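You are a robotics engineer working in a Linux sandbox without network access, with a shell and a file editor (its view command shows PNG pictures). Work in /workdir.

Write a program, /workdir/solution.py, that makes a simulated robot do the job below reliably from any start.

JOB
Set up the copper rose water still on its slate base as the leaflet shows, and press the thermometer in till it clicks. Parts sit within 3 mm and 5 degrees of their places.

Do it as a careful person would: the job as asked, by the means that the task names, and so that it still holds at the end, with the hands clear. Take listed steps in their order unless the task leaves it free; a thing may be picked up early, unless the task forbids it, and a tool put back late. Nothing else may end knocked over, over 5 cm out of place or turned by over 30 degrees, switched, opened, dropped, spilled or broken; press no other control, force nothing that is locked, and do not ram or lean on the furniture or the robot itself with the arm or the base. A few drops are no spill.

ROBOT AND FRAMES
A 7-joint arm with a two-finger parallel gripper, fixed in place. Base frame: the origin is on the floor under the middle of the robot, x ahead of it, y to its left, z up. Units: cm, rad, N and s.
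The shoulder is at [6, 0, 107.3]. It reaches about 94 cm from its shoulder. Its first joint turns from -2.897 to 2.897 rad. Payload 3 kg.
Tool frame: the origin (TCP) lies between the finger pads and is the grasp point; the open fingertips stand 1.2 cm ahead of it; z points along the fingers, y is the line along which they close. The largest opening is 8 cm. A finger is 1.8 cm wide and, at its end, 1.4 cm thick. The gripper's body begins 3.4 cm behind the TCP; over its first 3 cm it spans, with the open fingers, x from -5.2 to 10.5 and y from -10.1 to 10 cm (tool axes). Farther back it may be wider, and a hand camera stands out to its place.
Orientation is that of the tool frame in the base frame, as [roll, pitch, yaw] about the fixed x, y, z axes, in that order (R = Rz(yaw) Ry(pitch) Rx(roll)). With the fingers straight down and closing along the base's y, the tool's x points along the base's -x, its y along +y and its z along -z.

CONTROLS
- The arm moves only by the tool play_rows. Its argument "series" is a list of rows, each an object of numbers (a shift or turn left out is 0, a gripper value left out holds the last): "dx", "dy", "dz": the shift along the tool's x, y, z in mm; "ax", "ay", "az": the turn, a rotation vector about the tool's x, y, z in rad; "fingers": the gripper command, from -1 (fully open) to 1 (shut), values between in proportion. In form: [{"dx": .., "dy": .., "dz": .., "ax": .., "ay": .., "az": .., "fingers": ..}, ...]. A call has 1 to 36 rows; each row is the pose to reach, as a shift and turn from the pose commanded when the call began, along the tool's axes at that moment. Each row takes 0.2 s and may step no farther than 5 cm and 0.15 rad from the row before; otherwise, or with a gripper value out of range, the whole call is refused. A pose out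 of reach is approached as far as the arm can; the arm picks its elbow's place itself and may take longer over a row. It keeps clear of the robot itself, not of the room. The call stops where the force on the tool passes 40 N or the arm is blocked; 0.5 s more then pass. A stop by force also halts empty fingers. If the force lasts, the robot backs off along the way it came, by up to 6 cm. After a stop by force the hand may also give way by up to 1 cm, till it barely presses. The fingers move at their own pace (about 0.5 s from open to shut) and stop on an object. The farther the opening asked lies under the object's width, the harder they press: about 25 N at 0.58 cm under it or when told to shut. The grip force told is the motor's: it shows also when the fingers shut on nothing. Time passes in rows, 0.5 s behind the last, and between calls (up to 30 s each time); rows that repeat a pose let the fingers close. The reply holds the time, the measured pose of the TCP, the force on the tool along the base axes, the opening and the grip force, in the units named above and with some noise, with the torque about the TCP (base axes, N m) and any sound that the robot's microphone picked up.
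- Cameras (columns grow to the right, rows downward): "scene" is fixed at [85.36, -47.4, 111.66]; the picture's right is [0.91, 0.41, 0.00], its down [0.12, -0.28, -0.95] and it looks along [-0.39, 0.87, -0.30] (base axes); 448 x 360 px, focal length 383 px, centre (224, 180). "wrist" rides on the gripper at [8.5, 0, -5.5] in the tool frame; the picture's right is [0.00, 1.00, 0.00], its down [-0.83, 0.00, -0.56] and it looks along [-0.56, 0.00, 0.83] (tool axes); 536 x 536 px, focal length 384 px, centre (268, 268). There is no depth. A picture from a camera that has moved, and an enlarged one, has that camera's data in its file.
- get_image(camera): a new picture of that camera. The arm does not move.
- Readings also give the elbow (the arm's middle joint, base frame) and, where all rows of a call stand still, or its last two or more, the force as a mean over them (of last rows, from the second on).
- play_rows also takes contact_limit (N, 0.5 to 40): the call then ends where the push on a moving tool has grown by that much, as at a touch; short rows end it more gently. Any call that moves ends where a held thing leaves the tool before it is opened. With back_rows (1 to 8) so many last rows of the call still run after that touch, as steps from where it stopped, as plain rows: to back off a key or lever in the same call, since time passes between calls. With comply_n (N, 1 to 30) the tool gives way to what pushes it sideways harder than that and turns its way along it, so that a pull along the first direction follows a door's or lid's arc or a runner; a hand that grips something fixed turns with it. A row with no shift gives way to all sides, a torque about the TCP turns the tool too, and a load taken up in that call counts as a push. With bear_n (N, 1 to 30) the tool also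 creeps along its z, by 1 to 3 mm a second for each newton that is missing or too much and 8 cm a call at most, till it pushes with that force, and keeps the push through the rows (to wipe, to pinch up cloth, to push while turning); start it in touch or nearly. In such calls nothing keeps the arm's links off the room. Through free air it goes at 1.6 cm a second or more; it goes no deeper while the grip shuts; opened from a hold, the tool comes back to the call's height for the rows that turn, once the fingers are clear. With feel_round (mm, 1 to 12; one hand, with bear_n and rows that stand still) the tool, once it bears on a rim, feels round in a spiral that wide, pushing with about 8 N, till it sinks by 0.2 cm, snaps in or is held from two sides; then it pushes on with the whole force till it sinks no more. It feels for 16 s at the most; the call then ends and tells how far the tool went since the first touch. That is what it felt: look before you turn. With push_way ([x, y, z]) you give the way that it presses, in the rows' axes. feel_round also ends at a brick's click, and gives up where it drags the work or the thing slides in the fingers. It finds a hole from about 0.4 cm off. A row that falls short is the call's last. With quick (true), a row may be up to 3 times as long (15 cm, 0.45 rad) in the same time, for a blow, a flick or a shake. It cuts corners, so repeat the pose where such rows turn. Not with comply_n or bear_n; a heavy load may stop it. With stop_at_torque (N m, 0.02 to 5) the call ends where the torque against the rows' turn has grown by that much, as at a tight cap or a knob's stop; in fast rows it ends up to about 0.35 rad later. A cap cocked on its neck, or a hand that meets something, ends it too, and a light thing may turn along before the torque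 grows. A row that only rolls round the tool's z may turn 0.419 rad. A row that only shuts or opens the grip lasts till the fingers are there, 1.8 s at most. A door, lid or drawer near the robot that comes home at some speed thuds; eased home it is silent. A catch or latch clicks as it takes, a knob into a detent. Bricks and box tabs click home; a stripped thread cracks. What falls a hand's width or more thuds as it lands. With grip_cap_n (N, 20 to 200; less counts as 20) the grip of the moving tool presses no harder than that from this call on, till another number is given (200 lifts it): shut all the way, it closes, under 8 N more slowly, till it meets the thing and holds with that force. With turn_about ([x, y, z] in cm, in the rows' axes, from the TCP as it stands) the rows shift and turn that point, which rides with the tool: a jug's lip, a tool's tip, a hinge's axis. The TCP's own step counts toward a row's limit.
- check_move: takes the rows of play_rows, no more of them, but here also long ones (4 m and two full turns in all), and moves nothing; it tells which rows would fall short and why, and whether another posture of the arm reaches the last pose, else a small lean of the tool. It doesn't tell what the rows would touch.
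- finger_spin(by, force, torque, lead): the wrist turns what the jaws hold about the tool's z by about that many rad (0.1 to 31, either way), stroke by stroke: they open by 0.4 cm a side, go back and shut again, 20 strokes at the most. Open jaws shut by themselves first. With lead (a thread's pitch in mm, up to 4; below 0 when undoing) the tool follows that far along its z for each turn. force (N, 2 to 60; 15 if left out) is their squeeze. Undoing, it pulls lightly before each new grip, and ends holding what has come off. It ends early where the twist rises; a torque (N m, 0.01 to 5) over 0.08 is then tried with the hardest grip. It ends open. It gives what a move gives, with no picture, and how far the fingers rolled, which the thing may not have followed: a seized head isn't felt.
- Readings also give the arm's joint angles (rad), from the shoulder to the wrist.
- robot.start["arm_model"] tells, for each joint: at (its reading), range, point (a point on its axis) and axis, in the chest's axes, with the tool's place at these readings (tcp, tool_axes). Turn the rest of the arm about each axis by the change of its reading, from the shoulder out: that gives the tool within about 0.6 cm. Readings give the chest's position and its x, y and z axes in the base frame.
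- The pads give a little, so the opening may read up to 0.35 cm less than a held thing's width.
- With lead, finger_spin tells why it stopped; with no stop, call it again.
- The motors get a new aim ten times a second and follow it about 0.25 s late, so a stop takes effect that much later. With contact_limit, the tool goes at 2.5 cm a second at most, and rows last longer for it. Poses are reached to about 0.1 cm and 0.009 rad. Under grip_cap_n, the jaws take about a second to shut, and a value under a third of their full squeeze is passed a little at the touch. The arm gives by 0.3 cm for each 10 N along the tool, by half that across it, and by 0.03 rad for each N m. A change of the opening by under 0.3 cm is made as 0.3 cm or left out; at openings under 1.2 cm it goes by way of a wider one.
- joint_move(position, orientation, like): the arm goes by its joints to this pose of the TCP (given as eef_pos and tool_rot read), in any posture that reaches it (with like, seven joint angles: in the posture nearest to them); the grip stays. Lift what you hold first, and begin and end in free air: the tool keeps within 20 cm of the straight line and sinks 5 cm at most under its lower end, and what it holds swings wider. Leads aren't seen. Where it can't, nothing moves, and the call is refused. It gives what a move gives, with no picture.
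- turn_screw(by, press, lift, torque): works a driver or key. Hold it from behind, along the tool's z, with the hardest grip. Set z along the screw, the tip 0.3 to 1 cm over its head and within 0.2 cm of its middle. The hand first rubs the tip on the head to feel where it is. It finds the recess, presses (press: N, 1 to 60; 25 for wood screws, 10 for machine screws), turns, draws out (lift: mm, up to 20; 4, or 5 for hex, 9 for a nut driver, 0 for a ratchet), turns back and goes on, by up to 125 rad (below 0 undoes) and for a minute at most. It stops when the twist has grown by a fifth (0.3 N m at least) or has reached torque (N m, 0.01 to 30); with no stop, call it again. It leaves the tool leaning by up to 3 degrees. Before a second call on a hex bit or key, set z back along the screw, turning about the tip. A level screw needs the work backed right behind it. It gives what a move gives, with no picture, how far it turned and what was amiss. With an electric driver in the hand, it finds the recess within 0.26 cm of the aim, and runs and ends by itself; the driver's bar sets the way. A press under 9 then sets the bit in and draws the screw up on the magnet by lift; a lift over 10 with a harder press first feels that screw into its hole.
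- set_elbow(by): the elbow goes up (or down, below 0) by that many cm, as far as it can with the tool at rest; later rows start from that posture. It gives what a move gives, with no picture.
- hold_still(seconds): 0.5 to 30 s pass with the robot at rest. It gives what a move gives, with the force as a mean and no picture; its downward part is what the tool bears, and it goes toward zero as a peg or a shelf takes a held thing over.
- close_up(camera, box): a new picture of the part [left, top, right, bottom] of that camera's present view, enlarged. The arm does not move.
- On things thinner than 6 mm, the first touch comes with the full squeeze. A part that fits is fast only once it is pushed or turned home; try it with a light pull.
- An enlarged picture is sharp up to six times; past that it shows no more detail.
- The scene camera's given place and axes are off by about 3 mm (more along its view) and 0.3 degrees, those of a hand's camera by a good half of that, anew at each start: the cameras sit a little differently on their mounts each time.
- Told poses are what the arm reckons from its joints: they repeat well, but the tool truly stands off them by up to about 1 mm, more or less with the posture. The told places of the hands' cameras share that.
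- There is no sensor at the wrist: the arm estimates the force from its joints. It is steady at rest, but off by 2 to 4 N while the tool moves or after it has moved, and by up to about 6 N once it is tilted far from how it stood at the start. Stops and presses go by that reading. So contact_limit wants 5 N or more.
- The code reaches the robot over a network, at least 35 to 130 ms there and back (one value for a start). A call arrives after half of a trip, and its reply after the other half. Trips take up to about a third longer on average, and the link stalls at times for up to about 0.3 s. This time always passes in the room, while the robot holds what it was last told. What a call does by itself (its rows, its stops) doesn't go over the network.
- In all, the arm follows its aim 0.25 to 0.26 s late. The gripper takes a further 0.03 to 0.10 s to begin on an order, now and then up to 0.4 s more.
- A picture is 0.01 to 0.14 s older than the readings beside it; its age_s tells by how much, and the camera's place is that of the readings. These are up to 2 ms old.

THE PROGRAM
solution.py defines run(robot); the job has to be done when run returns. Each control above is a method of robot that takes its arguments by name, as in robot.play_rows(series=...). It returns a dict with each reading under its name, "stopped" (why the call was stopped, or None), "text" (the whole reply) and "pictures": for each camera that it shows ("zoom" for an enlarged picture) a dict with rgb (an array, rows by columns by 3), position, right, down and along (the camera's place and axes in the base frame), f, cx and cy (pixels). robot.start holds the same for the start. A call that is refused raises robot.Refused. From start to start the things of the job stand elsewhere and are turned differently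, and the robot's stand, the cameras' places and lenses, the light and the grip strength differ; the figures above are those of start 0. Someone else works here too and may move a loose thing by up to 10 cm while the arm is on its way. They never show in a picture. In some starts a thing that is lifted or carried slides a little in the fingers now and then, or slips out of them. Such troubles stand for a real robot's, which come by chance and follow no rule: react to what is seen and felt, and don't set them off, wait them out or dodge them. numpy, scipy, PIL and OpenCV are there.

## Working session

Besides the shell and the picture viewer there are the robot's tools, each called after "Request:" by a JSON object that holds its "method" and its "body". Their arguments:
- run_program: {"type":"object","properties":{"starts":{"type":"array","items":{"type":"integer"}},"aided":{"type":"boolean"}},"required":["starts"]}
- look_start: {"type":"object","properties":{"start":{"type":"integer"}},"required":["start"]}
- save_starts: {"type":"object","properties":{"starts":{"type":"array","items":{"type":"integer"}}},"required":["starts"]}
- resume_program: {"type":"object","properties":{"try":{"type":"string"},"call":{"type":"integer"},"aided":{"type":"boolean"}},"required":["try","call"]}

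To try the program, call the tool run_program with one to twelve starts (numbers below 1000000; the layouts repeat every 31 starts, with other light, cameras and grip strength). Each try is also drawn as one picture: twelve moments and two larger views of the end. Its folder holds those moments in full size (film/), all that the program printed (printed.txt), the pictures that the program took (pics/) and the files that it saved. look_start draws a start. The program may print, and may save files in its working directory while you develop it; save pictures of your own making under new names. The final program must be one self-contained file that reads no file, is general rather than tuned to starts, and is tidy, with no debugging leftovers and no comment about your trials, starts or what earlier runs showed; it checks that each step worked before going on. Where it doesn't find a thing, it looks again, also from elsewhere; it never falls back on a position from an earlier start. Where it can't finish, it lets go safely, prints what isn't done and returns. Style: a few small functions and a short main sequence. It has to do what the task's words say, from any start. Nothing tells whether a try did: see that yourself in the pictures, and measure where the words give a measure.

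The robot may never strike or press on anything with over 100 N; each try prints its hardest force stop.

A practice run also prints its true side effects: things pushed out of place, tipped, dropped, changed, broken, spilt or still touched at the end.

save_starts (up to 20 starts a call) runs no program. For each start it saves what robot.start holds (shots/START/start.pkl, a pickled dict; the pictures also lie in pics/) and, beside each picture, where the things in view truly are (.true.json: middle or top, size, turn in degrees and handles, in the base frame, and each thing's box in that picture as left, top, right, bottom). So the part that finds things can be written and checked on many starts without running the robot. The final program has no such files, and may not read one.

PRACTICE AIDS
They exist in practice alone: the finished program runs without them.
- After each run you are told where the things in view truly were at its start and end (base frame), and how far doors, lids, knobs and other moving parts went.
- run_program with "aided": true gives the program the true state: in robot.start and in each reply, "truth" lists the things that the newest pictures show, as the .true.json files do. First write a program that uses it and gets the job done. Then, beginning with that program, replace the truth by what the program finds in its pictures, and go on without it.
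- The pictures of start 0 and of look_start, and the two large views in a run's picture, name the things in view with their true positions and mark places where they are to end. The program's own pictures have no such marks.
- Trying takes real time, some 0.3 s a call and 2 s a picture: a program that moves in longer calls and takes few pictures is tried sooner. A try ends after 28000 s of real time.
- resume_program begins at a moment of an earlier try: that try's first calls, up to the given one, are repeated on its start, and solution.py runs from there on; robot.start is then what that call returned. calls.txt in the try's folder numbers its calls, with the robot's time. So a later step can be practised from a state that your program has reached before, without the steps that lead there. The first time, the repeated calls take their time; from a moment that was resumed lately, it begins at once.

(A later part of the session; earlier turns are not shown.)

```bash
cd /workdir && cat src/40_bench.py src/50_find.py
```

```text
# ---------------------------------------------------------------------------- finding a way round


class Bench:
    """The poses of the things on the table, and the names of the parts that are in place."""

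    def __init__(self):
        self.poses, self.done = {}, []

    def near(self, frame, but):
        """The (shape, pose) pairs that may hide a thing at frame."""
        return [(SHAPES[name], place) for name, place in self.poses.items()
                if name in SHAPES and name != but and np.hypot(*(place - frame)[:2, 3]) < 14]

    def gauge(self, but=None, extra=np.zeros((1, 3))):
        """A function that tells how far balls are from the table, its things and the extra points."""
        tree = cKDTree(np.vstack([apply(place, SKINS[name]) for name, place in self.poses.items() if name != but] + [extra]))
        return lambda balls: np.minimum(tree.query(balls[:, :3], distance_upper_bound=10)[0], balls[:, 2] - TABLE) - balls[:, 3]


def robot_balls(tool, hand):
    """The balls of the arm and of the hand (given in the tool's frame); None if the pose is out of reach."""
    arm = arm_balls(tool)
    return None if arm is None else np.vstack([carried(tool, hand), arm])


def within_reach(tool):
    """The pose, drawn in toward the shoulder as far as the arm needs."""
    numbers = polar(tool)
    while numbers[1] > 60 and arm_balls(from_polar(numbers)) is None:
        numbers[1] -= 0.5
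    return from_polar(numbers)


def route(start, goal, balls, gaps, margin=2.0):
    """Poses that go up from start, over whatever is in the way, and down to goal."""
    line, heights = [start] + between(start, goal), []
    for tool in line:
        for _ in range(25):
            swept = robot_balls(within_reach(tool), balls)
            if gaps(carried(tool, balls) if swept is None else swept).min() > margin:
                break
            tool = raised(tool, 1.5)
        heights.append(tool[2, 3])
    heights = maximum_filter1d(heights, 3, mode="nearest")
    heights = np.minimum(np.maximum.accumulate(heights), np.maximum.accumulate(heights[::-1])[::-1])
    corners = [raised(tool, height - tool[2, 3]) for tool, height in zip(line, heights)]
    corners = [start, *(within_reach(tool) for a, b in zip([start] + corners, corners + [goal]) for tool in between(a, b, 4.0, 0.14))]
    return [tool for a, b in zip(corners, corners[1:] + [goal]) for tool in between(a, b, 4.2, 0.145)]


def travel(hand, bench, goal, opening=None):
    """Takes the hand, and the part that it holds, to goal."""
    balls = hand_balls(max(hand.opening, opening or 0))
    if hand.held:
        balls = np.vstack([balls, np.insert(apply(hand.grip, SKINS[hand.held][::13]), 3, 0.3, 1)])
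    for _ in range(3):
        if not hand.follow(route(hand.aim, goal, balls, bench.gauge(hand.held)), opening):
            raise Trouble(f"the arm was stopped on its way: {hand.reply['stopped']}")
        if np.abs(hand.tool - goal).max() < 0.5:
            return
    raise Trouble("the arm did not get where it was sent")


def viewpoint(bench, target, distance, roll=0.0, steepest=-0.45):
    """A free pose from which the camera looks at target, as steeply as the arm allows."""
    gaps = bench.gauge()
    for away in distance + np.arange(0, 25, 4):
        for tilt in np.arange(steepest, 0.65, 0.15):
            tool = tool_pose((0, 0, 0), bearing(target) + roll, tilt)
            tool[:3, 3] = target - apply(tool @ CAMERA, away * np.array([0, -0.12, 1]))
            balls = robot_balls(tool, hand_balls(8))
            if balls is not None and gaps(balls).min() > 3:
                return tool
    raise Trouble("there is no place to look from")


def look_at(hand, bench, target, distance=40, roll=0.0, steepest=-0.45):
    travel(hand, bench, viewpoint(bench, target, distance, roll, steepest), opening=8)
    hand.raise_elbow()
    return hand.look()

# --------------------------------------------------------------------------------- finding things

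SURE, LIKELY, PRESENT = 0.44, 0.33, 0.2       # scores of a fit
ENOUGH = {"pipe": 0.2, "wick": 0.3, "coil": 0.27}       # the parts with few clear edges score less
EASIEST_FIRST = ("pipe", "ring", "boiler", "lid", "helmet", "pot", "column", "tripod", "bottle", "funnel", "coil",
                 "burner", "basket", "sieve", "thermometer", "wick")


def tiles(centre, radius):
    """Points 10 cm apart that cover the table's top up to radius from centre."""
    line = np.arange(-np.ceil(radius / 10 - 0.5), radius / 10 + 0.5) * 10
    return grid(centre[0] + line, centre[1] + line, [TABLE])


def play(name, frame, shift):
    """The six nudges that are open to a part that rests at frame."""
    if lean_of(frame) > 0.3:
        return np.array([shift, shift, shift, 0.2 * shift, 0.2 * shift, 0.2 * shift * (name in TURNS)])
    return np.array([shift, shift, 0.05, 0.015, 0.015, 0.15 * shift * (name in TURNS)])


def find_slate(hand, bench):
    """Looks round for the slate, then from four sides at it, which also calibrates the camera."""
    start = bearing(hand.tool[:3, 3])
    for side in start + np.array([0, 0.7, -0.7, 1.3, -1.3, 0.35, -0.35, 1.0, -1.0]):
        spot = apply(pose(SHOULDER * [1, 1, 0], (0, 0, np.clip(side, -2.2, 2.2))), (56, 0, TABLE))
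        frames = [pose((x, y, SLATE_TOP)) for x, y, _ in tiles(spot, 25)]
        rings, score = search([look_at(hand, bench, spot, 44)], [lathe(body.profile) for body in SLATE[:2]], frames, 5)
        if score > 0.5:
            turns = [rings @ pose(turn=(0, 0, angle)) @ pose((TOWER, 0, 0)) for angle in np.arange(0, 2 * np.pi, 0.02)]
            slate, score = search([look_at(hand, bench, rings[:3, 3], 42)], SLATE[2:], turns, 0.2)
            if score > 0.4:
                break
    else:
        raise Trouble("the slate is nowhere to be seen")
    bench.poses["slate"] = pose((*slate[:2, 3], SLATE_TOP), (0, 0, yaw_of(slate)))
    bench.poses["leaflet"] = bench.poses["slate"] @ pose((0, 12, -1.8))
    pictures = [look_at(hand, bench, slate[:3, 3], 33, roll, 0) for roll in (-1.5, 3.1, 1.5, 0)]
    bench.poses["slate"], hand.mount = calibrate(pictures, SLATE, bench.poses["slate"])


def free_room(bench, but):
    """A function that tells how far points are, seen from above, from the table's edge and the known things."""
    taken = cKDTree(np.vstack([apply(place, SKINS[name][::3])[:, :2] for name, place in bench.poses.items() if name != but]))

    def room(points, most=1.0):
        x, y, _ = apply(inv(bench.poses["slate"]), points).T
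        return np.min([65 - np.abs(x), y + 25.5, 38 - y, taken.query(points[:, :2], distance_upper_bound=most)[0].clip(0, most)], 0)
    return room


def toppled(name):
    """The poses in which a part can lie on its side, with its middle over the origin."""
    middle = SKINS[name].mean(0)
    points, tilts = SKINS[name][::3] - middle, np.arange(0, np.pi, 0.02)
    turns = Rotation.from_euler("zy", grid(np.arange(0, 2 * np.pi / TURNS[name], 0.035) if name in TURNS else [0], tilts))
    heights = -(points @ turns.as_matrix()[:, 2].T).min(0).reshape(len(tilts), -1)
    stable = (heights == minimum_filter(heights, 15, mode="wrap")) & (np.abs(tilts - 1.3) < 1)[:, None]
    return [pose((0, 0, heights.flat[k]), turns[int(k)].as_rotvec()) @ pose(-middle) for k in np.flatnonzero(stable)]


def best_of(results):
    return max(results, key=lambda result: result[1], default=(None, 0))


def find_upright(pictures, bench, name, spots):
    """The best fit of a part that stands round the spots or waits in its holder."""
    shape, room, found = SHAPES[name], free_room(bench, name), []
    if name == "tripod":
        ring, score = search(pictures, shape[:1], [pose(spot) for spot in spots], 5, room)
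        found.append(search(pictures, shape, [ring @ pose(turn=(0, 0, a)) for a in np.arange(0, 2.1, 0.07) if score], 0.4))
    elif name != "pipe":
        found.append(search(pictures, shape, [pose(spot) for spot in spots], 5, room))
    if name in HOLDERS:
        found.append(search(pictures, shape, [bench.poses["slate"] @ pose(HOLDERS[name])], 0.3))
    return best_of(found)


def find_lying(pictures, bench, name, spots):
    """The best fit of a part that lies on its side round the spots."""
    found = []
    for rest in toppled(name):
        shape = [body._replace(frame=rest @ body.frame) for body in SHAPES[name]]
        angles = np.arange(0, 2 * np.pi, 0.4 / np.linalg.norm(apply(rest, SKINS[name])[:, :2], axis=1).max())
        frame, score = search(pictures, shape, [pose(spot, (0, 0, a)) for spot in spots for a in angles], 5, free_room(bench, name))
        found += [(frame @ rest, score)] if score else []
    return best_of(found)


def identify(pictures, bench, names, spots):
    """Enters in bench the named parts that the pictures show round the spots: first those that are plain to see."""
    for finder, needed in ((find_upright, SURE), (find_upright, LIKELY), (find_lying, LIKELY)):
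        for name in sorted(set(names) - set(bench.poses), key=EASIEST_FIRST.index):
            frame, score = finder(pictures, bench, name, spots)
            if score > min(needed, ENOUGH.get(name, 1)):
                bench.poses[name] = frame


def survey(hand, bench):
    """Looks over the whole table for the leaflet and for every part whose place is not known."""
    slate = bench.poses["slate"]
    for xs, ys, distance in (((-39, -13, 13, 39), (-14, 12), 40), ((-46, -23, 0, 23, 46), (-18, 1, 20), 33)):
        missing = [name for name in KIT if name not in bench.poses]
        if missing:
            spots = [(x, y, 0) for k, y in enumerate(ys) for x in xs[::(-1) ** k]]
            pictures = [look_at(hand, bench, spot, distance) for spot in apply(slate, spots)]
            turns = [slate @ pose((0, 24, -1.8), (0, 0, angle)) for angle in np.arange(-0.4, 0.41, 0.025)]
            bench.poses["leaflet"], _ = search(pictures, LEAFLET, turns, 14)
            identify(pictures, bench, missing, tiles(slate[:3, 3], 65))



def find_again(hand, bench, name):
    """Looks for a part round the place where it was last, and then over the whole table."""
    last = bench.poses[name]
    spot = apply(last, middle_of(SHAPES[name]))
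    pictures = [look_at(hand, bench, spot, 34, roll) for roll in (-0.7, 0.7)]
    del bench.poses[name]
    frame, score = fit(pictures, SHAPES[name], last, [.8, .8, .8, .15, .15, .1 * (name in TURNS)], bench.near(last, name))
    if score > ENOUGH.get(name, SURE):
        bench.poses[name] = frame
    identify(pictures, bench, [name], tiles(spot, 15))
    survey(hand, bench)


def look_over(hand, bench, name):
    """Makes sure that a part and the loose parts round it are where they are thought to be."""
    if name not in bench.poses:
        raise Trouble("it is nowhere to be seen")
    spot = apply(bench.poses[name], middle_of(SHAPES[name]))
    picture, moved = look_at(hand, bench, spot, 34), []
    for other, frame in bench.poses.items():
        if other in KIT and other not in bench.done and np.hypot(*(frame[:3, 3] - spot)[:2]) < 22:
            shape, others = SHAPES[other], bench.near(frame, other)
            shown = len(outline(picture, shape, frame, others)[0]) / len(outline(picture, shape, frame, cropped=False)[0])
            if shown > 0.7 and refine([picture], shape, frame, play(other, frame, 0.2), others)[1] < PRESENT:
                moved.append(other)
    for other in moved:
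        find_again(hand, bench, other)
    if name not in bench.poses:
        raise Trouble("it is nowhere to be seen")
```

```bash
cd /workdir && cat src/60_plan.py src/70_handle.py; cat dev/log.py dev/e7.py dev/e9.py dev/ed.py
```

```text
# -------------------------------------------------------------------------------- choosing a grip

HEADINGS = 24
SURFACES = {name: cKDTree(SKINS[name]) for name in KIT}


def seat_of(bench, name):
    """Where a part belongs, going by where the parts under it really stand."""
    part, slate = KIT[name], bench.poses["slate"]
    seat = slate @ pose((-TOWER if name in LEFT else TOWER, 0, 0))
    if name == "pipe":
        left, right = bench.poses["helmet"][:3, 3], bench.poses["coil"][:3, 3]
        return pose((*(left + right)[:2] / 2, right[2] + part.rise), (0, 0, np.arctan2(*(right - left)[1::-1])))
    if name == "thermometer":
        return raised(bench.poses["pipe"], part.rise)
    if part.on != "slate":
        under = bench.poses[part.on][:3, 3]
        seat[:3, 3] = under + np.clip(seat[:3, 3] - under, -0.03, 0.03) * [1, 1, 0] + [0, 0, part.rise]
    return seat


def spare_seat(bench, name):
    """Where a part can wait for a new grip: in its holder, or on a clear spot within easy reach."""
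    if name in HOLDERS:
        return bench.poses["slate"] @ pose(HOLDERS[name])
    spots = apply(bench.poses["slate"], grid(np.arange(-50, 51, 2), np.arange(-20, 21, 2), [TABLE - SLATE_TOP]))
    stretch = np.abs(np.linalg.norm((spots - SHOULDER)[:, :2], axis=1) - 54)
    return pose(spots[np.argmax(free_room(bench, name)(spots, 12) - 0.5 * np.maximum(stretch - 12, 0))])


def jaws(name):
    """The opening with which the fingers come and go."""
    return KIT[name].width + (0.6 if name in NARROW else 1.3)


def grip_at(name, heading, tilt, side):
    """The part's pose in the tool's frame for one way of gripping it. A tilted hand stays back a little."""
    part = KIT[name]
    tool = tool_pose((0, side * part.wall, part.height), 0, tilt) @ pose((0, 0, -0.65 * abs(np.sin(tilt))))
    return inv(pose(turn=(0, 0, 2 * np.pi * heading / HEADINGS)) @ tool)


def backed(name, frame, distance):
    """The shift that takes the open fingers off a part at frame."""
    return pose(distance * (unit(frame[:3, 2] + [0, 0, 0.1]) if KIT[name].wall else UP))


def clear_of_part(name, grip):
    """Whether the open hand has room round the part itself."""
    balls = carried(inv(grip), hand_balls(jaws(name)))
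    return (SURFACES[name].query(balls[:, :3], distance_upper_bound=4)[0] > balls[:, 3] + 0.1).all()


def awkwardness(name, frame, grip, gaps):
    """How hard it is to bring the hand to this grip on a part at frame; infinite if it can't be done."""
    tool, hand, cost = frame @ inv(grip), hand_balls(jaws(name)), 0.0
    if tool[2, 2] > -0.35:
        return np.inf
    for distance in (0, 1.5, 3.5, 6, 9):
        balls = robot_balls(backed(name, frame, distance) @ tool, hand)
        if balls is None:
            return np.inf
        room = gaps(balls) / np.minimum(1.5 * balls[:, 3], 3)
        if room.min() < 0.1:
            return np.inf
        cost += np.sum(np.maximum(1 - room, 0) ** 2 * np.minimum(balls[:, 3], 3))
    return cost + 0.1 * (polar(tool)[3] - 0.3) ** 2 + 3 * (1 + tool[2, 2])


def turned_seats(name, seat):
    count = TURNS.get(name, HEADINGS)
    return [seat @ pose(turn=(0, 0, 2 * np.pi * k / count)) for k in range(count)]


def best_seat(bench, name, seat, grip):
    """The cost and the turn of the seat that suits a part held in this grip."""
    gaps = bench.gauge(name)
    return min(((awkwardness(name, turned, grip, gaps), turned) for turned in turned_seats(name, seat)), key=lambda pair: pair[0])


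def choose_grip(bench, name, seat):
    """The cost and the grip that can best both pick the part and bring it to seat."""
    frame, gaps, best = bench.poses[name], bench.gauge(name), (np.inf, None)
    for tilt in sorted(np.arange(-1.05, 1.1, 0.175), key=abs):
        for side in (1, -1) if KIT[name].wall else (0,):
            grips = [grip_at(name, heading, tilt, side) for heading in range(HEADINGS)]
            picks = sorted((awkwardness(name, frame, grip, gaps) + 6 * tilt ** 2, k) for k, grip in enumerate(grips)
                           if clear_of_part(name, grip))
            for cost, k in picks[:HEADINGS if name in TURNS else 1]:
                if cost < best[0]:
                    best = min(best, (cost + best_seat(bench, name, seat, grips[k])[0], grips[k]), key=lambda pair: pair[0])
        if best[0] < 6 * tilt ** 2 + 3:
            break
    return best



# ---------------------------------------------------------------------------------- handling parts

SQUEEZE, TOUCH = 25, 6      # N


def see(hand, bench, name, frame, spread):
    """The pose and the score of a part near frame, from a close picture."""
    picture = hand.look(np.vstack([apply(frame, SKINS[name][::9]) + shift for shift in grid(*[[-0.7, 0.7]] * 3)]))
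    return fit([picture], SHAPES[name], frame, spread, bench.near(frame, name))


def check_grip(hand):
    """Sees how the part really sits in the fingers, where it may have slid."""
    points = apply(hand.tool @ hand.grip, SKINS[hand.held][::9])
    picture = hand.look(np.vstack([points + shift for shift in grid(*[[-1.2, 1.2]] * 3)]))
    shape = [body._replace(frame=hand.grip @ body.frame) for body in SHAPES[hand.held]]
    near = fit([picture], shape, hand.tool, [.06, .03, .04, .01, .02, .015])
    far = fit([picture], shape, hand.tool, [.8, .1, 1.2, .03, .35, .03])
    frame, score = far if far[1] > near[1] + 0.05 else near
    if score < PRESENT:
        raise Trouble("it can't be made out in the fingers")
    hand.grip = inv(hand.tool) @ frame @ hand.grip


def pick(hand, bench, name, grip):
    """Takes a part in this grip and lifts it."""
    if grip is None:
        raise Trouble("there is no way to grip it")
    frame = bench.poses[name]
    travel(hand, bench, backed(name, frame, 6) @ frame @ inv(grip), jaws(name))
    frame, score = see(hand, bench, name, frame, play(name, frame, 0.5))
    if score < PRESENT:
        raise Trouble("it is not where it was")
    bench.poses[name], tool = frame, frame @ inv(grip)
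    hand.go(backed(name, frame, 2.5) @ tool, 1.5)
    hand.go(tool, 0.5, contact_limit=TOUCH)
    if np.abs(hand.tool - tool).max() > 0.35:
        raise Trouble("the fingers met something")
    hand.set_jaws(0, grip_cap_n=SQUEEZE)
    if not -0.45 * KIT[name].width ** 0.5 < hand.opening - KIT[name].width < 0.4:
        raise Trouble("the fingers did not close on it")
    centred = inv(hand.tool) @ frame
    centred[1, 3] = grip[1, 3]
    hand.held, hand.grip = name, centred
    if not (hand.go(raised(tool, 4), 0.7) and hand.go(raised(tool, 8), 2)):
        raise Trouble(f"the lift was stopped: {hand.reply['stopped']}")
    check_grip(hand)


def lower(hand, seat, depth):
    """Lowers the held part onto seat until it touches. Returns how far above it the part stays."""
    goal = seat @ inv(hand.grip)
    heights = [h for h in (depth + 0.3, 1.6) if h <= depth + 0.3]
    if all(hand.go(raised(goal, h), 0.5 if h > depth else 0.3, contact_limit=TOUCH) for h in heights):
        hand.go(raised(goal, -0.05), 0.15, contact_limit=TOUCH)
    return (hand.tool - goal)[2, 3]


def set_in(hand, bench, seat, depth):
    """Carries the held part to seat and sets it in, trying a little to each side if it catches."""
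    cost, seat = best_seat(bench, hand.held, seat, hand.grip)
    if cost == np.inf:
        raise Trouble("it can't be set in as it is held")
    travel(hand, bench, raised(seat, depth + 2.5) @ inv(hand.grip))
    for k in range(10):
        check_grip(hand)
        aside = pose(0.075 * np.sqrt(k) * np.array([np.cos(2.4 * k), np.sin(2.4 * k), 0]))
        if lower(hand, aside @ seat, depth) < (0.7 if hand.held == "thermometer" else 0.25):
            return
        hand.go(raised(seat, depth + 1) @ inv(hand.grip), 0.7)
    raise Trouble("it does not go in")


def let_go(hand, bench):
    name, frame = hand.held, hand.tool @ hand.grip
    bench.poses[name], hand.held = frame, None
    hand.set_jaws(max(jaws(name), hand.opening + 0.6))
    hand.follow([backed(name, frame, distance) @ hand.aim for distance in (0.4, 1, 1.7, 2.5, 4, 6, 6)])


def press_home(hand):
    """Presses the held thermometer down, harder and harder, until it clicks."""
    hand.set_jaws(0, grip_cap_n=70)
    for force in (10, 17, 24, 30):
        down = [float(x) for x in -hand.tool[2, :3]]
        hand.follow([hand.aim] * 8, bear_n=force, push_way=down)
        if any(sound in hand.reply["text"] for sound in ("snap", "click")):
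            return
    raise Trouble("it did not click")


def check_seat(hand, bench, name):
    """Sees that the part just let go sits where it belongs, and notes its place for the parts to come."""
    seat, top = seat_of(bench, name), KIT[name].height * UP
    guess = pose(seat[:3, 3], (0, 0, yaw_of(bench.poses[name])))
    frame, score = see(hand, bench, name, guess, [.15, .15, .15, .03, .03, .02 * (name in TURNS)])
    offset = apply(frame, top) - apply(seat, top)
    if score < PRESENT or np.abs(offset).max() > 0.27 or lean_of(frame) > 0.07:
        raise Trouble("it does not sit in its place")
    bench.poses[name] = pose(seat[:3, 3] + offset * [1, 1, 0], (0, 0, yaw_of(frame)))
    bench.done.append(name)


def recover(hand, bench):
    """Frees the hand after trouble. A part that is still held is put down; a lost one has fallen."""
    if hand.held and hand.empty():
        frame = hand.tool @ hand.grip
        bench.poses[hand.held], hand.held = raised(frame, TABLE - frame[2, 3]), None
    if not hand.held:
        hand.set_jaws(hand.opening + 0.6)
        hand.go(within_reach(raised(hand.tool, 6)), 1)
        return
    try:
        hand.go(within_reach(raised(hand.tool, 3)), 1)
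        set_in(hand, bench, spare_seat(bench, hand.held), 2.5)
    except Trouble:
        hand.go(raised(hand.tool, -30), contact_limit=TOUCH)
    let_go(hand, bench)


def fetch(hand, bench, name):
    """Takes up a part so that it can go to its seat, by way of a second grip if one won't do."""
    look_over(hand, bench, name)
    grip = choose_grip(bench, name, seat_of(bench, name))[1]
    if grip is None:
        spare = spare_seat(bench, name)
        pick(hand, bench, name, choose_grip(bench, name, spare)[1])
        set_in(hand, bench, spare, 2.5)
        let_go(hand, bench)
        grip = choose_grip(bench, name, seat_of(bench, name))[1]
    pick(hand, bench, name, grip)


def fit_part(hand, bench, name, tries=6):
    """Puts one part in its place. After trouble it finds the part anew and starts over."""
    for left in reversed(range(tries)):
        try:
            fetch(hand, bench, name)
            set_in(hand, bench, seat_of(bench, name), KIT[name].depth)
            if name == "thermometer":
                press_home(hand)
            let_go(hand, bench)
            return check_seat(hand, bench, name)
        except Trouble as trouble:
            print(f"{KIT[name].title}: {trouble}")
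            recover(hand, bench)
            if not left or name not in bench.poses:
                raise
            find_again(hand, bench, name)


def run(robot):
    hand, bench = Hand(robot), Bench()
    try:
        find_slate(hand, bench)
        survey(hand, bench)
        for name in KIT:
            fit_part(hand, bench, name)
    except Trouble as trouble:
        print(f"Stopped, as {trouble}. Not fitted:", ", ".join(KIT[name].title for name in KIT if name not in bench.done))
    hand.go(within_reach(raised(hand.tool, 8)), opening=8)
import pickle, time, json
np.set_printoptions(precision=2, suppress=True, linewidth=200)
LONG = dict(zip(['burner','wick','ring','boiler','sieve','column','basket','helmet','bottle','funnel','tripod','pot','coil','lid','pipe','thermometer'],
 ['spirit burner','wick holder','stove ring','copper boiler','sieve plate','copper column','petal basket','copper helmet','rose water bottle','steel funnel','tripod','cooler pot','cooling coil','cooler lid','swan neck pipe','dial thermometer']))
def true_pose(x):
    c = np.array([*x['centre'][:2], x['foot_top_z'][0]]); a = np.radians(x['yaw'])
    F = pose(c, (0, 0, a))
    if x['name'] == 'tripod': F = F @ pose((0, -0.47, 0))
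    return F
class Tap:
    """dev only: records every call"""
    def __init__(s, robot):
        s._r = robot; s.start = robot.start; s.Refused = robot.Refused; s.log = []; s.tag = ''; s.last = robot.start; s.truth = robot.start.get('truth')
    def __getattr__(s, name):
        f = getattr(s._r, name)
        def call(**kw):
            r = f(**kw)
            if 'eef_pos' in r: s.last = r
            if r.get('truth'): s.truth = r['truth']
            e = dict(n=len(s.log) + 1, name=name, tag=s.tag, kw={k: v for k, v in kw.items() if k != 'series'}, rows=len(kw.get('series', [])), truth=r.get('truth') if r['pictures'] else None,
                     state={k: v for k, v in s.last.items() if k not in ('pictures', 'truth', 'text', 'arm_model')}, text=r['text'])
            for p in r['pictures'].values(): e['pic'] = {k: v for k, v in p.items() if k != 'rgb'}
            s.log.append(e)
            return r
        return call
    def save(s): pickle.dump(s.log, open('log.pkl', 'wb'))
import traceback
_run, _see, _check_grip, _lower, _check_seat, _choose_grip, _fit_part, _find_again, _press = run, see, check_grip, lower, check_seat, choose_grip, fit_part, find_again, press_home
T0 = time.time(); NOTE = []
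def say(*a):
    NOTE.append(' '.join(map(str, a)))
def tr(hand, name):
    x = [x for x in hand.robot.truth or [] if x['name'] == LONG[name]]
    return x[0] if x else None
def centre(name, F):
    P = SKINS[name]; return apply(F, (P.min(0) + P.max(0)) / 2 * [0, 0, 1] + 0)
def err(hand, name, F):
    x = tr(hand, name)
    if x and name == 'tripod' and x['tilt'] < 5: x = dict(x, centre=true_pose(x)[:3, 3] + [0, 0, 6.15])
    return '' if x is None else 'e%s t%s/%.1f' % ((centre(name, F) - x['centre']).round(2), x['tilt'], np.degrees(lean_of(F)))
def see(hand, bench, name, frame, spread):
    hand.robot.tag = 'see ' + name; F, s = _see(hand, bench, name, frame, spread); hand.robot.log[-1].update(guess=frame, fit=F, poses=dict(bench.poses), mount=hand.mount); hand.robot.tag = ''
    say(' see#%d %.2f d%s' % (len(hand.robot.log), s, (F - frame)[:3, 3].round(2)), err(hand, name, F)); return F, s
def check_grip(hand):
    hand.robot.tag = 'grip ' + hand.held; g = hand.grip
    try: _check_grip(hand)
    finally:
        hand.robot.log[-1].update(guess=hand.tool @ g, fit=hand.tool @ hand.grip, mount=hand.mount); hand.robot.tag = ''
        d = hand.grip @ inv(g)
        say(' grip#%d w%.2f d%s%s' % (len(hand.robot.log), hand.opening, d[:3, 3].round(2), turn_of(d).round(2)), err(hand, hand.held, hand.tool @ hand.grip))
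def lower(hand, seat, depth):
    h = _lower(hand, seat, depth); say(' lower#%d h%.2f F%s' % (len(hand.robot.log), h, np.round(hand.reply['ft_force'], 0)), hand.reply['stopped'] or ''); return h
def choose_grip(bench, name, seat):
    c, g = _choose_grip(bench, name, seat); say(' cost %.1f tilt %.0f' % (c, -1 if g is None else 180 - np.degrees(lean_of(g)))); return c, g
_recover = recover
def fit_part(hand, bench, name):
    say(name, '#%d' % len(hand.robot.log), 't%.0f/%.0f' % (hand.reply['clock'], time.time() - T0), 'q3 %.1f' % hand.reply['joint angles'][2])
    _fit_part(hand, bench, name)
def recover(hand, bench):
    import sys; say(' TROUBLE#%d' % len(hand.robot.log), sys.exc_info()[1]); _recover(hand, bench)
def find_again(hand, bench, name):
    old = bench.poses[name]; _find_again(hand, bench, name)
    say(' AGAIN', name, ((bench.poses[name] - old)[:3, 3].round(1), err(hand, name, bench.poses[name])) if name in bench.poses else 'lost', '#%d' % len(hand.robot.log))
def press_home(hand):
    n = len(hand.robot.log)
    try: _press(hand)
    finally:
        for e in hand.robot.log[n:]: say(' press', e['text'][:400].replace('\n', ' | '))
def run(robot):
    robot = Tap(robot)
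    try: _run(robot)
    except Exception: say(traceback.format_exc()); print(traceback.format_exc()[-600:])
    robot.save(); open('note.txt', 'w').write('\n'.join(NOTE) + '\n'); print('calls', len(robot.log), 'time %.0f' % (time.time() - T0))
_fa = find_again
def survey_once(hand, bench, _s=survey):
    if not bench.done and 'burner' not in bench.poses and not hasattr(bench, 'once'): bench.once = 1; _s(hand, bench)
survey = survey_once
def fit_part(hand, bench, name, _f=_fit_part):
    say(name, '#%d' % len(hand.robot.log), 't%.0f/%.0f' % (hand.reply['clock'], time.time() - T0), 'q3 %.1f' % hand.reply['joint angles'][2])
    _f(hand, bench, name, 3)
"""tiny edit helper: sub(file, old, new), between(file, a, b, new)"""
import glob
def path(k): return glob.glob('/workdir/src/%s*' % k)[0] if '/' not in k else '/workdir/' + k
def sub(k, old, new, n=1):
    s = open(path(k)).read(); assert s.count(old) >= 1, (k, old); assert n != 1 or s.count(old) == 1, (k, old, s.count(old))
    open(path(k), 'w').write(s.replace(old, new))
def cut(k, a, b, new):
    s = open(path(k)).read(); i = s.index(a); j = s.index(b, i + 1) if b else len(s)
    open(path(k), 'w').write(s[:i] + new + s[j:])
```

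```bash
cd /workdir && ls runs/ && for s in 3 7; do echo == $s; grep -A40 '^pipe' runs/015_start$s/note.txt | cut -c1-170 | head -60; done; cat dev/bundle.py dev/ref.py dev/show.py dev/load.py dev/viz.py
```

```text
002_start1
004_start18
005_start18
006_start18
007_start18
008_start23
008_start26
009_start16
009_start5
010_start13
010_start25
010_start26
010_start29
010_start4
010_start9
011_start9
012_start9
013_start13
013_start4
013_start9
014_start13
014_start4
014_start9
015_start0
015_start1
015_start10
015_start2
015_start3
015_start6
015_start7
015_start8
== 3
pipe #279 t489/537 q3 -0.1
 cost 0.0 tilt 0
 see#283 0.55 d[-0.04  0.08 -0.06] e[-0.03  0.06 -0.13] t0/0.3
 grip#289 w1.51 d[ 0.03  0.02 -0.01][ 0. -0.  0.] e[-0.04  0.09 -0.09] t1/0.4
 grip#291 w1.51 d[0.04 0.02 0.02][ 0. -0. -0.] e[-0.13  0.04 -0.12] t0/0.1
 lower#293 h-0.03 F[ 1. -2. -1.] 
 see#296 0.57 d[-0.02 -0.12 -0.13] e[-0.06  0.1  -0.11] t0/1.3
thermometer #296 t513/565 q3 -0.1
 cost 0.0 tilt 0
 see#300 0.65 d[-0.    0.03 -0.06] e[ 0.01  0.09 -0.01] t0/0.7
 grip#306 w2.88 d[-0.05  0.01 -0.01][-0.   -0.01  0.01] e[-0.04  0.1  -0.06] t0/0.5
 grip#308 w2.88 d[-0.02 -0.    0.03][ 0.   -0.    0.01] e[-0.06  0.11 -0.12] t0/0.2
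 lower#310 h0.89 F[ 1. -1.  2.] stopped in row 8: the force on the tool changed by as much as was asked; the commanded pose now lies on the row's line, as far along as th
 grip#312 w2.88 d[ 0.    0.03 -0.02][ 0.    0.   -0.01] e[-0.08  0.07 -0.06] t0/0.4
 lower#314 h0.96 F[ 0. -0.  2.] stopped in row 6: the force on the tool changed by as much as was asked; the commanded pose now lies on the row's line, as far along as th
 grip#316 w2.88 d[-0.01 -0.02  0.01][-0.   -0.01 -0.  ] e[-0.    0.13 -0.12] t0/0.4
 lower#318 h0.91 F[2. 0. 2.] stopped in row 7: the force on the tool changed by as much as was asked; the commanded pose now lies on the row's line, as far along as the t
 grip#320 w2.88 d[0.01 0.02 0.03][0. 0. 0.] e[-0.13  0.13 -0.03] t0/0.1
 lower#322 h0.95 F[ 0. -0.  0.] stopped in row 7: the force on the tool changed by as much as was asked; the commanded pose now lies on the row's line, as far along as th
 grip#324 w2.88 d[-0.02 -0.   -0.01][ 0.   -0.    0.01] e[-0.    0.15 -0.1 ] t0/0.5
 lower#326 h0.94 F[ 2. -1.  1.] stopped in row 7: the force on the tool changed by as much as was asked; the commanded pose now lies on the row's line, as far along as th
 grip#328 w2.88 d[-0.01  0.01 -0.01][-0.    0.01 -0.01] e[-0.1   0.14 -0.13] t1/0.6
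 lower#330 h1.01 F[ 2. -2. -1.] stopped in row 8: the force on the tool changed by as much as was asked; the commanded pose now lies on the row's line, as far along as th
 grip#332 w2.88 d[-0.02 -0.    0.  ][-0.   -0.    0.01] e[-0.09  0.14 -0.13] t0/0.4
 lower#334 h0.93 F[ 2. -2.  2.] stopped in row 7: the force on the tool changed by as much as was asked; the commanded pose now lies on the row's line, as far along as th
 grip#336 w2.88 d[-0.01 -0.02  0.03][ 0.   -0.    0.01] e[-0.01  0.17 -0.1 ] t0/0.2
 lower#338 h0.91 F[ 0. -1. -1.] stopped in row 9: the force on the tool changed by as much as was asked; the commanded pose now lies on the row's line, as far along as th
 grip#340 w2.88 d[-0.01 -0.01 -0.01][ 0.   -0.   -0.01] e[-0.03  0.16 -0.11] t0/0.2
 lower#342 h0.96 F[-2. -2. -0.] stopped in row 7: the force on the tool changed by as much as was asked; the commanded pose now lies on the row's line, as far along as th
 grip#344 w2.88 d[ 0.07 -0.   -0.02][0.   0.01 0.01] e[-0.02  0.06 -0.05] t1/0.5
 lower#346 h0.97 F[ 1. -2. -0.] stopped in row 7: the force on the tool changed by as much as was asked; the commanded pose now lies on the row's line, as far along as th
 TROUBLE#347 it does not go in
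 grip#350 w2.88 d[-0.03 -0.06 -0.01][ 0.   -0.01  0.01] e[ 0.05  0.13 -0.1 ] t0/0.9
 lower#353 h0.42 F[ 3. -0. -0.] stopped in row 12: the force on the tool changed by as much as was asked; the commanded pose now lies on the row's line, as far along as t
 AGAIN thermometer (array([ 0.1, -0. , -0.6]), 'e[ 0.08  0.08 -0.77] t0/3.0') #359
 cost 1.9 tilt 10
 see#363 0.36 d[ 0.37 -0.09  0.05] e[ 0.43 -0.01 -0.72] t0/4.0
 grip#369 w2.95 d[ 0.44  0.02 -0.59][0.04 0.03 0.01] e[ 0.03  0.13 -0.02] t1/1.0
 grip#371 w2.95 d[-0.02  0.01  0.04][ 0.01 -0.    0.01] e[-0.05  0.06 -0.1 ] t0/0.5
 lower#373 h0.99 F[ 2. -1. -0.] stopped in row 7: the force on the tool changed by as much as was asked; the commanded pose now lies on the row's line, as far along as th
 grip#375 w2.95 d[-0.    0.   -0.01][-0.01 -0.    0.02] e[-0.06  0.13 -0.04] t1/0.5
== 7
pipe #305 t538/573 q3 0.3
 cost 0.0 tilt 0
 see#309 0.56 d[-0.06  0.   -0.05] e[ 0.   -0.1  -0.14] t0/0.3
 grip#315 w1.53 d[-0.   -0.    0.02][ 0. -0.  0.] e[ 0.01 -0.09 -0.09] t0/0.1
 grip#317 w1.53 d[ 0.04 -0.02 -0.04][-0. -0. -0.] e[ 0.03 -0.1  -0.08] t0/0.1
 lower#319 h-0.02 F[-1. -1. -0.] 
 see#322 0.56 d[-0.06 -0.01 -0.1 ] e[-0.01 -0.02 -0.08] t0/1.2
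thermometer #322 t563/598 q3 0.4
 cost 0.3 tilt 10
 see#326 0.72 d[-0.01 -0.   -0.04] e[ 0.02 -0.06  0.01] t0/0.2
 grip#332 w2.91 d[ 0.03 -0.03 -0.02][ 0.  0. -0.] e[ 0.01 -0.04 -0.05] t0/0.1
 grip#334 w2.91 d[ 0.03 -0.    0.02][-0.    0.    0.01] e[-0.02 -0.06 -0.05] t0/0.2
 lower#336 h1.04 F[ 1. -1.  1.] stopped in row 7: the force on the tool changed by as much as was asked; the commanded pose now lies on the row's line, as far along as th
 grip#338 w2.91 d[-0.05  0.03  0.01][-0.   -0.   -0.01] e[-0.01 -0.07 -0.07] t0/0.2
 lower#340 h0.94 F[ 1. -2.  2.] stopped in row 7: the force on the tool changed by as much as was asked; the commanded pose now lies on the row's line, as far along as th
 grip#342 w2.91 d[ 0.01  0.   -0.02][ 0.01 -0.    0.01] e[ 0.06 -0.03 -0.02] t1/0.6
 lower#344 h1.06 F[ 2. -3.  2.] stopped in row 6: the force on the tool changed by as much as was asked; the commanded pose now lies on the row's line, as far along as th
 grip#346 w2.91 d[ 0.03 -0.03  0.02][-0.    0.    0.01] e[ 0.04 -0.08 -0.06] t1/0.5
 lower#348 h1.16 F[-1. -2.  1.] stopped in row 5: the force on the tool changed by as much as was asked; the commanded pose now lies on the row's line, as far along as th
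 grip#350 w2.91 d[-0.02  0.04 -0.01][-0. -0. -0.] e[ 0.02 -0.06 -0.04] t0/0.2
 lower#352 h1.00 F[ 3. -2.  2.] stopped in row 6: the force on the tool changed by as much as was asked; the commanded pose now lies on the row's line, as far along as th
 grip#354 w2.91 d[ 0.03 -0.03 -0.01][-0.01  0.    0.  ] e[-0.01 -0.11  0.  ] t0/0.3
 lower#356 h1.07 F[ 1. -1.  2.] stopped in row 7: the force on the tool changed by as much as was asked; the commanded pose now lies on the row's line, as far along as th
 grip#358 w2.91 d[-0.02  0.01  0.03][-0.    0.    0.01] e[-0.04 -0.04 -0.05] t0/0.3
 lower#360 h1.01 F[-0. -1.  2.] stopped in row 7: the force on the tool changed by as much as was asked; the commanded pose now lies on the row's line, as far along as th
 grip#362 w2.91 d[-0.03  0.02 -0.01][ 0.   -0.   -0.01] e[-0.05 -0.03 -0.01] t0/0.2
 lower#364 h1.00 F[-1.  1.  2.] stopped in row 7: the force on the tool changed by as much as was asked; the commanded pose now lies on the row's line, as far along as th
 grip#366 w2.91 d[ 0.05 -0.03 -0.01][0.   0.   0.01] e[-0.04 -0.07  0.02] t0/0.2
 lower#368 h1.21 F[-0. -2.  2.] stopped in row 6: the force on the tool changed by as much as was asked; the commanded pose now lies on the row's line, as far along as th
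 grip#370 w2.91 d[-0.04  0.02  0.  ][ 0.   -0.   -0.01] e[-0.01 -0.07 -0.04] t0/0.3
 lower#372 h1.02 F[-0. -1.  0.] stopped in row 6: the force on the tool changed by as much as was asked; the commanded pose now lies on the row's line, as far along as th
 TROUBLE#373 it does not go in
 grip#376 w2.91 d[-0.01  0.02  0.01][-0.01 -0.   -0.01] e[-0.05 -0.05 -0.07] t0/0.5
 lower#379 h0.43 F[ 1.  1. -1.] stopped in row 11: the force on the tool changed by as much as was asked; the commanded pose now lies on the row's line, as far along as t
 AGAIN thermometer (array([-0. , -0.2, -1. ]), 'e[-0.04 -0.16 -1.08] t0/2.4') #385
 cost 2.6 tilt 0
 see#389 0.21 d[-0.06  0.11  0.05] e[-0.09 -0.06 -1.03] t0/2.2
 grip#395 w2.37 d[0. 0. 0.][ 0. -0. -0.] e[ 0.46 -0.16 -1.09] t20/2.3
 TROUBLE#395 it can't be made out in the fingers
 grip#398 w2.37 d[0. 0. 0.][ 0. -0. -0.] e[ 0.56 -0.09 -1.06] t18/0.2
 AGAIN thermometer (array([ 0.3, -0.4,  0.1]), 'e[ 0.55 -0.2  -0.63] t51/5.0') #405
exec(open('/workdir/dev/load.py').read())
def param_rows(shape, points, change_local):
    """Jacobian wrt tied profile values; returns dict key->column"""
    cols = {}
    best = np.full(len(points), 1e9); info = [None] * len(points)
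    for bi, b in enumerate(shape):
        if not b.drawn: continue
        q = apply(inv(b.frame), points); rz = np.c_[np.hypot(q[:, 0], q[:, 1]), q[:, 2]]
        for k in range(len(b.profile) - 1):
            a, d = b.profile[k], b.profile[k + 1] - b.profile[k]
            s = np.clip((rz - a) @ d / (d @ d), 0, 1); e = np.linalg.norm(a + s[:, None] * d - rz, axis=1)
            for i in np.flatnonzero(e < best - 1e-9): best[i] = e[i]; info[i] = (bi, k, s[i], q[i])
    for i, (bi, k, s, q) in enumerate(info):
        b = shape[bi]; g = change_local[i] @ b.frame[:3, :3]; gr = g[:2] @ unit(q[:2])
        for kk, w in ((k, 1 - s), (k + 1, s)):
            if w < 1e-6: continue
            for key, v in zip(b.keys[kk], (gr, g[2])):
                if key: cols.setdefault(key, np.zeros(len(points)))[i] += w * v
        for key, d in b.fkeys.items(): cols.setdefault(key, np.zeros(len(points)))[i] += change_local[i] @ d
    return cols
class B:
    def __init__(s, l, group=0):
        s.profile, s.frame, s.drawn = l.profile.copy(), l.frame.copy(), l.drawn
        s.keys = [(('r', group, round(r, 3)) if r > 0 else None, ('z', group, round(z, 3)) if z != 0 else None) for r, z in l.profile]; s.fkeys = {}
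def bundle(shape, views, mounts, free_mount, reaches=(6,5,4,3,3,2,2), sig=0.1, verbose=True):
    """views: list of dict(pic, run, obj) ; obj = dict(frame, spread, others)"""
    objs = list({id(v['obj']): v['obj'] for v in views}.values()); total = {}
    for reach in reaches:
        blocks = []
        for v in views:
            p, o = v['pic'], v['obj']; p.camera = p.told @ mounts.get(v['run'], np.eye(4))
            P, N = outline(p, shape, o['frame'], o.get('others', ()))
            if not len(P): continue
            way, w, ch = misfit(p, o['frame'], P, N, reach); X = apply(o['frame'], P)
            cols = {k: c * sig for k, c in param_rows(shape, P, ch @ o['frame'][:3, :3]).items()}
            for j, c in enumerate((leverage(o['frame'], X, ch) * o['spread']).T): cols[('o', id(o), j)] = c
            if free_mount:
                for j, c in enumerate((-leverage(p.camera, X, ch) * MS).T): cols[('m', v['run'], j)] = c
            for j in range(3): cols[('v', id(v), j)] = ch[:, j] * v.get('play', 0.02)
            blocks.append((cols, way, w)); v['rms'] = np.sqrt((w * way ** 2).sum() / w.sum()); v['w'] = w.mean()
        keys = list({k: 0 for c, _, _ in blocks for k in c}); ix = {k: i for i, k in enumerate(keys)}
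        A = np.eye(len(keys)); b = -np.array([total.get(k, 0) if k[0] != 'v' else 0 for k in keys], float)
        for cols, way, w in blocks:
            I = [ix[k] for k in cols]; J = np.array(list(cols.values())).T
            A[np.ix_(I, I)] += 0.5 * (J.T * w) @ J; b[I] += 0.5 * (J.T * w) @ way
        x = dict(zip(keys, np.linalg.solve(A, b))); sd = dict(zip(keys, np.sqrt(np.diag(inv(A)))))
        for k in x: total[k] = total.get(k, 0) + x[k]
        for o in objs: o['frame'] = nudged(o['frame'], np.array([x.get(('o', id(o), j), 0) for j in range(6)]) * o['spread'])
        if free_mount:
            for r in mounts: mounts[r] = nudged(mounts[r], np.array([x.get(('m', r, j), 0) for j in range(6)]) * MS)
        for l in shape:
            for k, ks in enumerate(l.keys):
                for j in (0, 1): l.profile[k, j] += sig * x.get(ks[j], 0)
            for key, d in l.fkeys.items(): l.frame[:3, 3] += sig * x.get(key, 0) * np.array(d)
        for v in views:
            v['off'] = np.array([x.get(('v', id(v), j), 0) for j in range(3)]) * v.get('play', 0.02)
            v['pic'].told = pose(-v['off']) @ v['pic'].told; v['tot'] = v.get('tot', 0) + v['off']
            for j in range(3): total[('v', id(v), j)] = 0
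    return sd
MS = np.array([.2, .2, .2, .004, .004, .004])
def show(shape, sd, sig=0.1):
    seen = set()
    for l in shape:
        s = ' '.join('(%.2f%s %.2f%s)' % (r, '?' * bool(sd.get(k[0], 1) * sig > .012 and r > 0), z, '?' * bool(sd.get(k[1], 1) * sig > .012 and z != 0)) for (r, z), k in zip(l.profile, l.keys))
        print('   ', s if s not in seen else 'same', l.frame[:3, 3] if l.frame[:3, 3].any() else ''); seen.add(s)
import sys
src=open('/workdir/dev/rz.py').read().split("if __name__")[0]; exec(src)
names=sys.argv[1:] or list(SHAPES)
tiles=[]
for n in names:
    t=time.time()
    views=get_views(n); sv=side_views(n)
    shape=[B(l,0) for l in SHAPES[n]]
    if n=='tripod':
        for l in shape[1:]: l.keys=B(SHAPES[n][1],1).keys; l.fkeys={('f','R'):unit(l.frame[:3,3])}
    if n=='pipe':
        shape=[B(l,i) for i,l in enumerate(SHAPES[n])]
        shape[0].fkeys={('f','L'):np.array([-1.,0,0])}; shape[1].fkeys={('f','L'):np.array([1.,0,0])}; shape[2].fkeys={('f','H'):np.array([0,0,1.])}
    sd=bundle(shape,views+sv,dict(mounts),False,reaches=(5,4,3,3,2,2))
    print(n,len(views),len(sv),'rms',np.round([v.get('rms',0) for v in views+sv],2),'%.1fs'%(time.time()-t)); show(shape,sd)
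    for v in [views[0],views[-2]]+sv[:1]:
        p,F=v['pic'],v['obj']['frame']
        tiles.append(draw(p,[(shape,F)],size=(470,470)))
    if not sv: tiles.append(tiles[-1]*0)
pickle.dump(tiles,open('/tmp/tiles.pkl','wb'))
montage(tiles[:12],3); print('ok')
exec(open('/workdir/dev/load.py').read())
import sys
# usage: show.py run:n[,n..] ...   draws logged fits (cyan) on those pictures
ims=[]
for a in sys.argv[1:]:
    r,ns=a.split(':'); L=load_run(glob.glob('runs/'+r.replace('_','_start'))[0])
    for n in ns.split(','):
        plain=n.endswith('p'); e=L[int(n.rstrip('p'))-1]; p=pic(e,e.get('mount',np.eye(4))); items=[]
        if 'fit' in e and not plain:
            name=e['tag'].split()[1]; b=Bench(); b.poses=e.get('poses',{}); items=[(SHAPES[name],e['fit'],(0,255,255),b.near(e['fit'],name))]
        im=draw(p,items,up=600/p.rgb.shape[0]); cv2.putText(im,a.split(':')[0]+' #'+n,(5,20),0,.6,(255,255,0),2); ims.append(im)
montage(ims,min(len(ims),3)); print('ok')
import glob as _g
for _f in sorted(_g.glob('/workdir/src/*.py')) + ['/workdir/dev/viz.py']:
    exec(compile(open(_f).read(), _f, 'exec'))
import pickle, time, glob, json
np.set_printoptions(precision=3, suppress=True, linewidth=200)
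LONG = dict(zip(['burner','wick','ring','boiler','sieve','column','basket','helmet','bottle','funnel','tripod','pot','coil','lid','pipe','thermometer'],
 ['spirit burner','wick holder','stove ring','copper boiler','sieve plate','copper column','petal basket','copper helmet','rose water bottle','steel funnel','tripod','cooler pot','cooling coil','cooler lid','swan neck pipe','dial thermometer']))
def true_pose(x):
    c = np.array([*x['centre'][:2], x['foot_top_z'][0]]); a = np.radians(x['yaw'])
    F = pose(c, (0, 0, a))
    if x['name'] == 'tripod': F = F @ pose((0, -0.47, 0))
    return F
CAMF = np.eye(4); CAMF[:3] = np.column_stack([[0,1,0],[-0.8266,0,-0.5628],[-0.5628,0,0.8266],[8.5,0,-5.5]])
def mkpic(d, opening=8.0, mount=np.eye(4), far=False):
    p = Picture(d, np.eye(4), opening, mount); p.tool = p.told @ inv(CAMF) if not far else pose((0,0,-500)); p.raw = d['rgb']; return p
def draw(pic, items, size=None, up=1):
    im = np.ascontiguousarray(getattr(pic, 'raw', pic.rgb.astype(np.uint8))).copy()
    if up != 1: im = cv2.resize(im, None, fx=up, fy=up, interpolation=cv2.INTER_CUBIC)
    for it in items:
        shape, F = it[:2]; col = it[2] if len(it) > 2 else (0, 255, 255)
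        P, N = outline(pic, shape, F, it[3] if len(it) > 3 else ())
        for u in (pic.pixels(apply(F, P)) + .5) * up - .5:
            cv2.circle(im, (int(u[0]*16), int(u[1]*16)), 16, col, -1, cv2.LINE_AA, 4)
    return im if size is None else cv2.resize(im, size, interpolation=cv2.INTER_AREA)
def montage(ims, nc, name='pics/m.png'):
    h, w = ims[0].shape[:2]; ims = [cv2.resize(i, (w, h)) for i in ims] + [np.zeros_like(ims[0])] * (-len(ims) % nc)
    cv2.imwrite(name, np.vstack([np.hstack(ims[i:i+nc]) for i in range(0, len(ims), nc)])[:, :, ::-1])
def load_run(d):
    """returns the call log of a run; pic(e) makes the Picture of an entry"""
    L = pickle.load(open(d + '/log.pkl', 'rb'))
    files = sorted((f for f in glob.glob(d + '/pics/*.png') if int(f.split('/')[-1].split('_')[0]) > 0), key=lambda f: int(f.split('/')[-1].split('_')[0]))
    P = [e for e in L if 'pic' in e]
    for e, f in zip(P, files[len(files) - len(P):]): e['file'] = f
    return L
def pic(e, mount=np.eye(4)):
    f = e['file']
    d = dict(e['pic'], rgb=cv2.imread(f)[:, :, ::-1].copy()); st = e['state']
    p = Picture(d, pose(st['eef_pos'], Rotation.from_euler('xyz', st['tool_rot']).as_rotvec()), st['grip_width'], mount); p.raw = d['rgb']
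    return p
def truth_of(e): 
    t = {x['name']: x for x in e['truth']}
    return {n: true_pose(t[l]) for n, l in LONG.items() if l in t}
```

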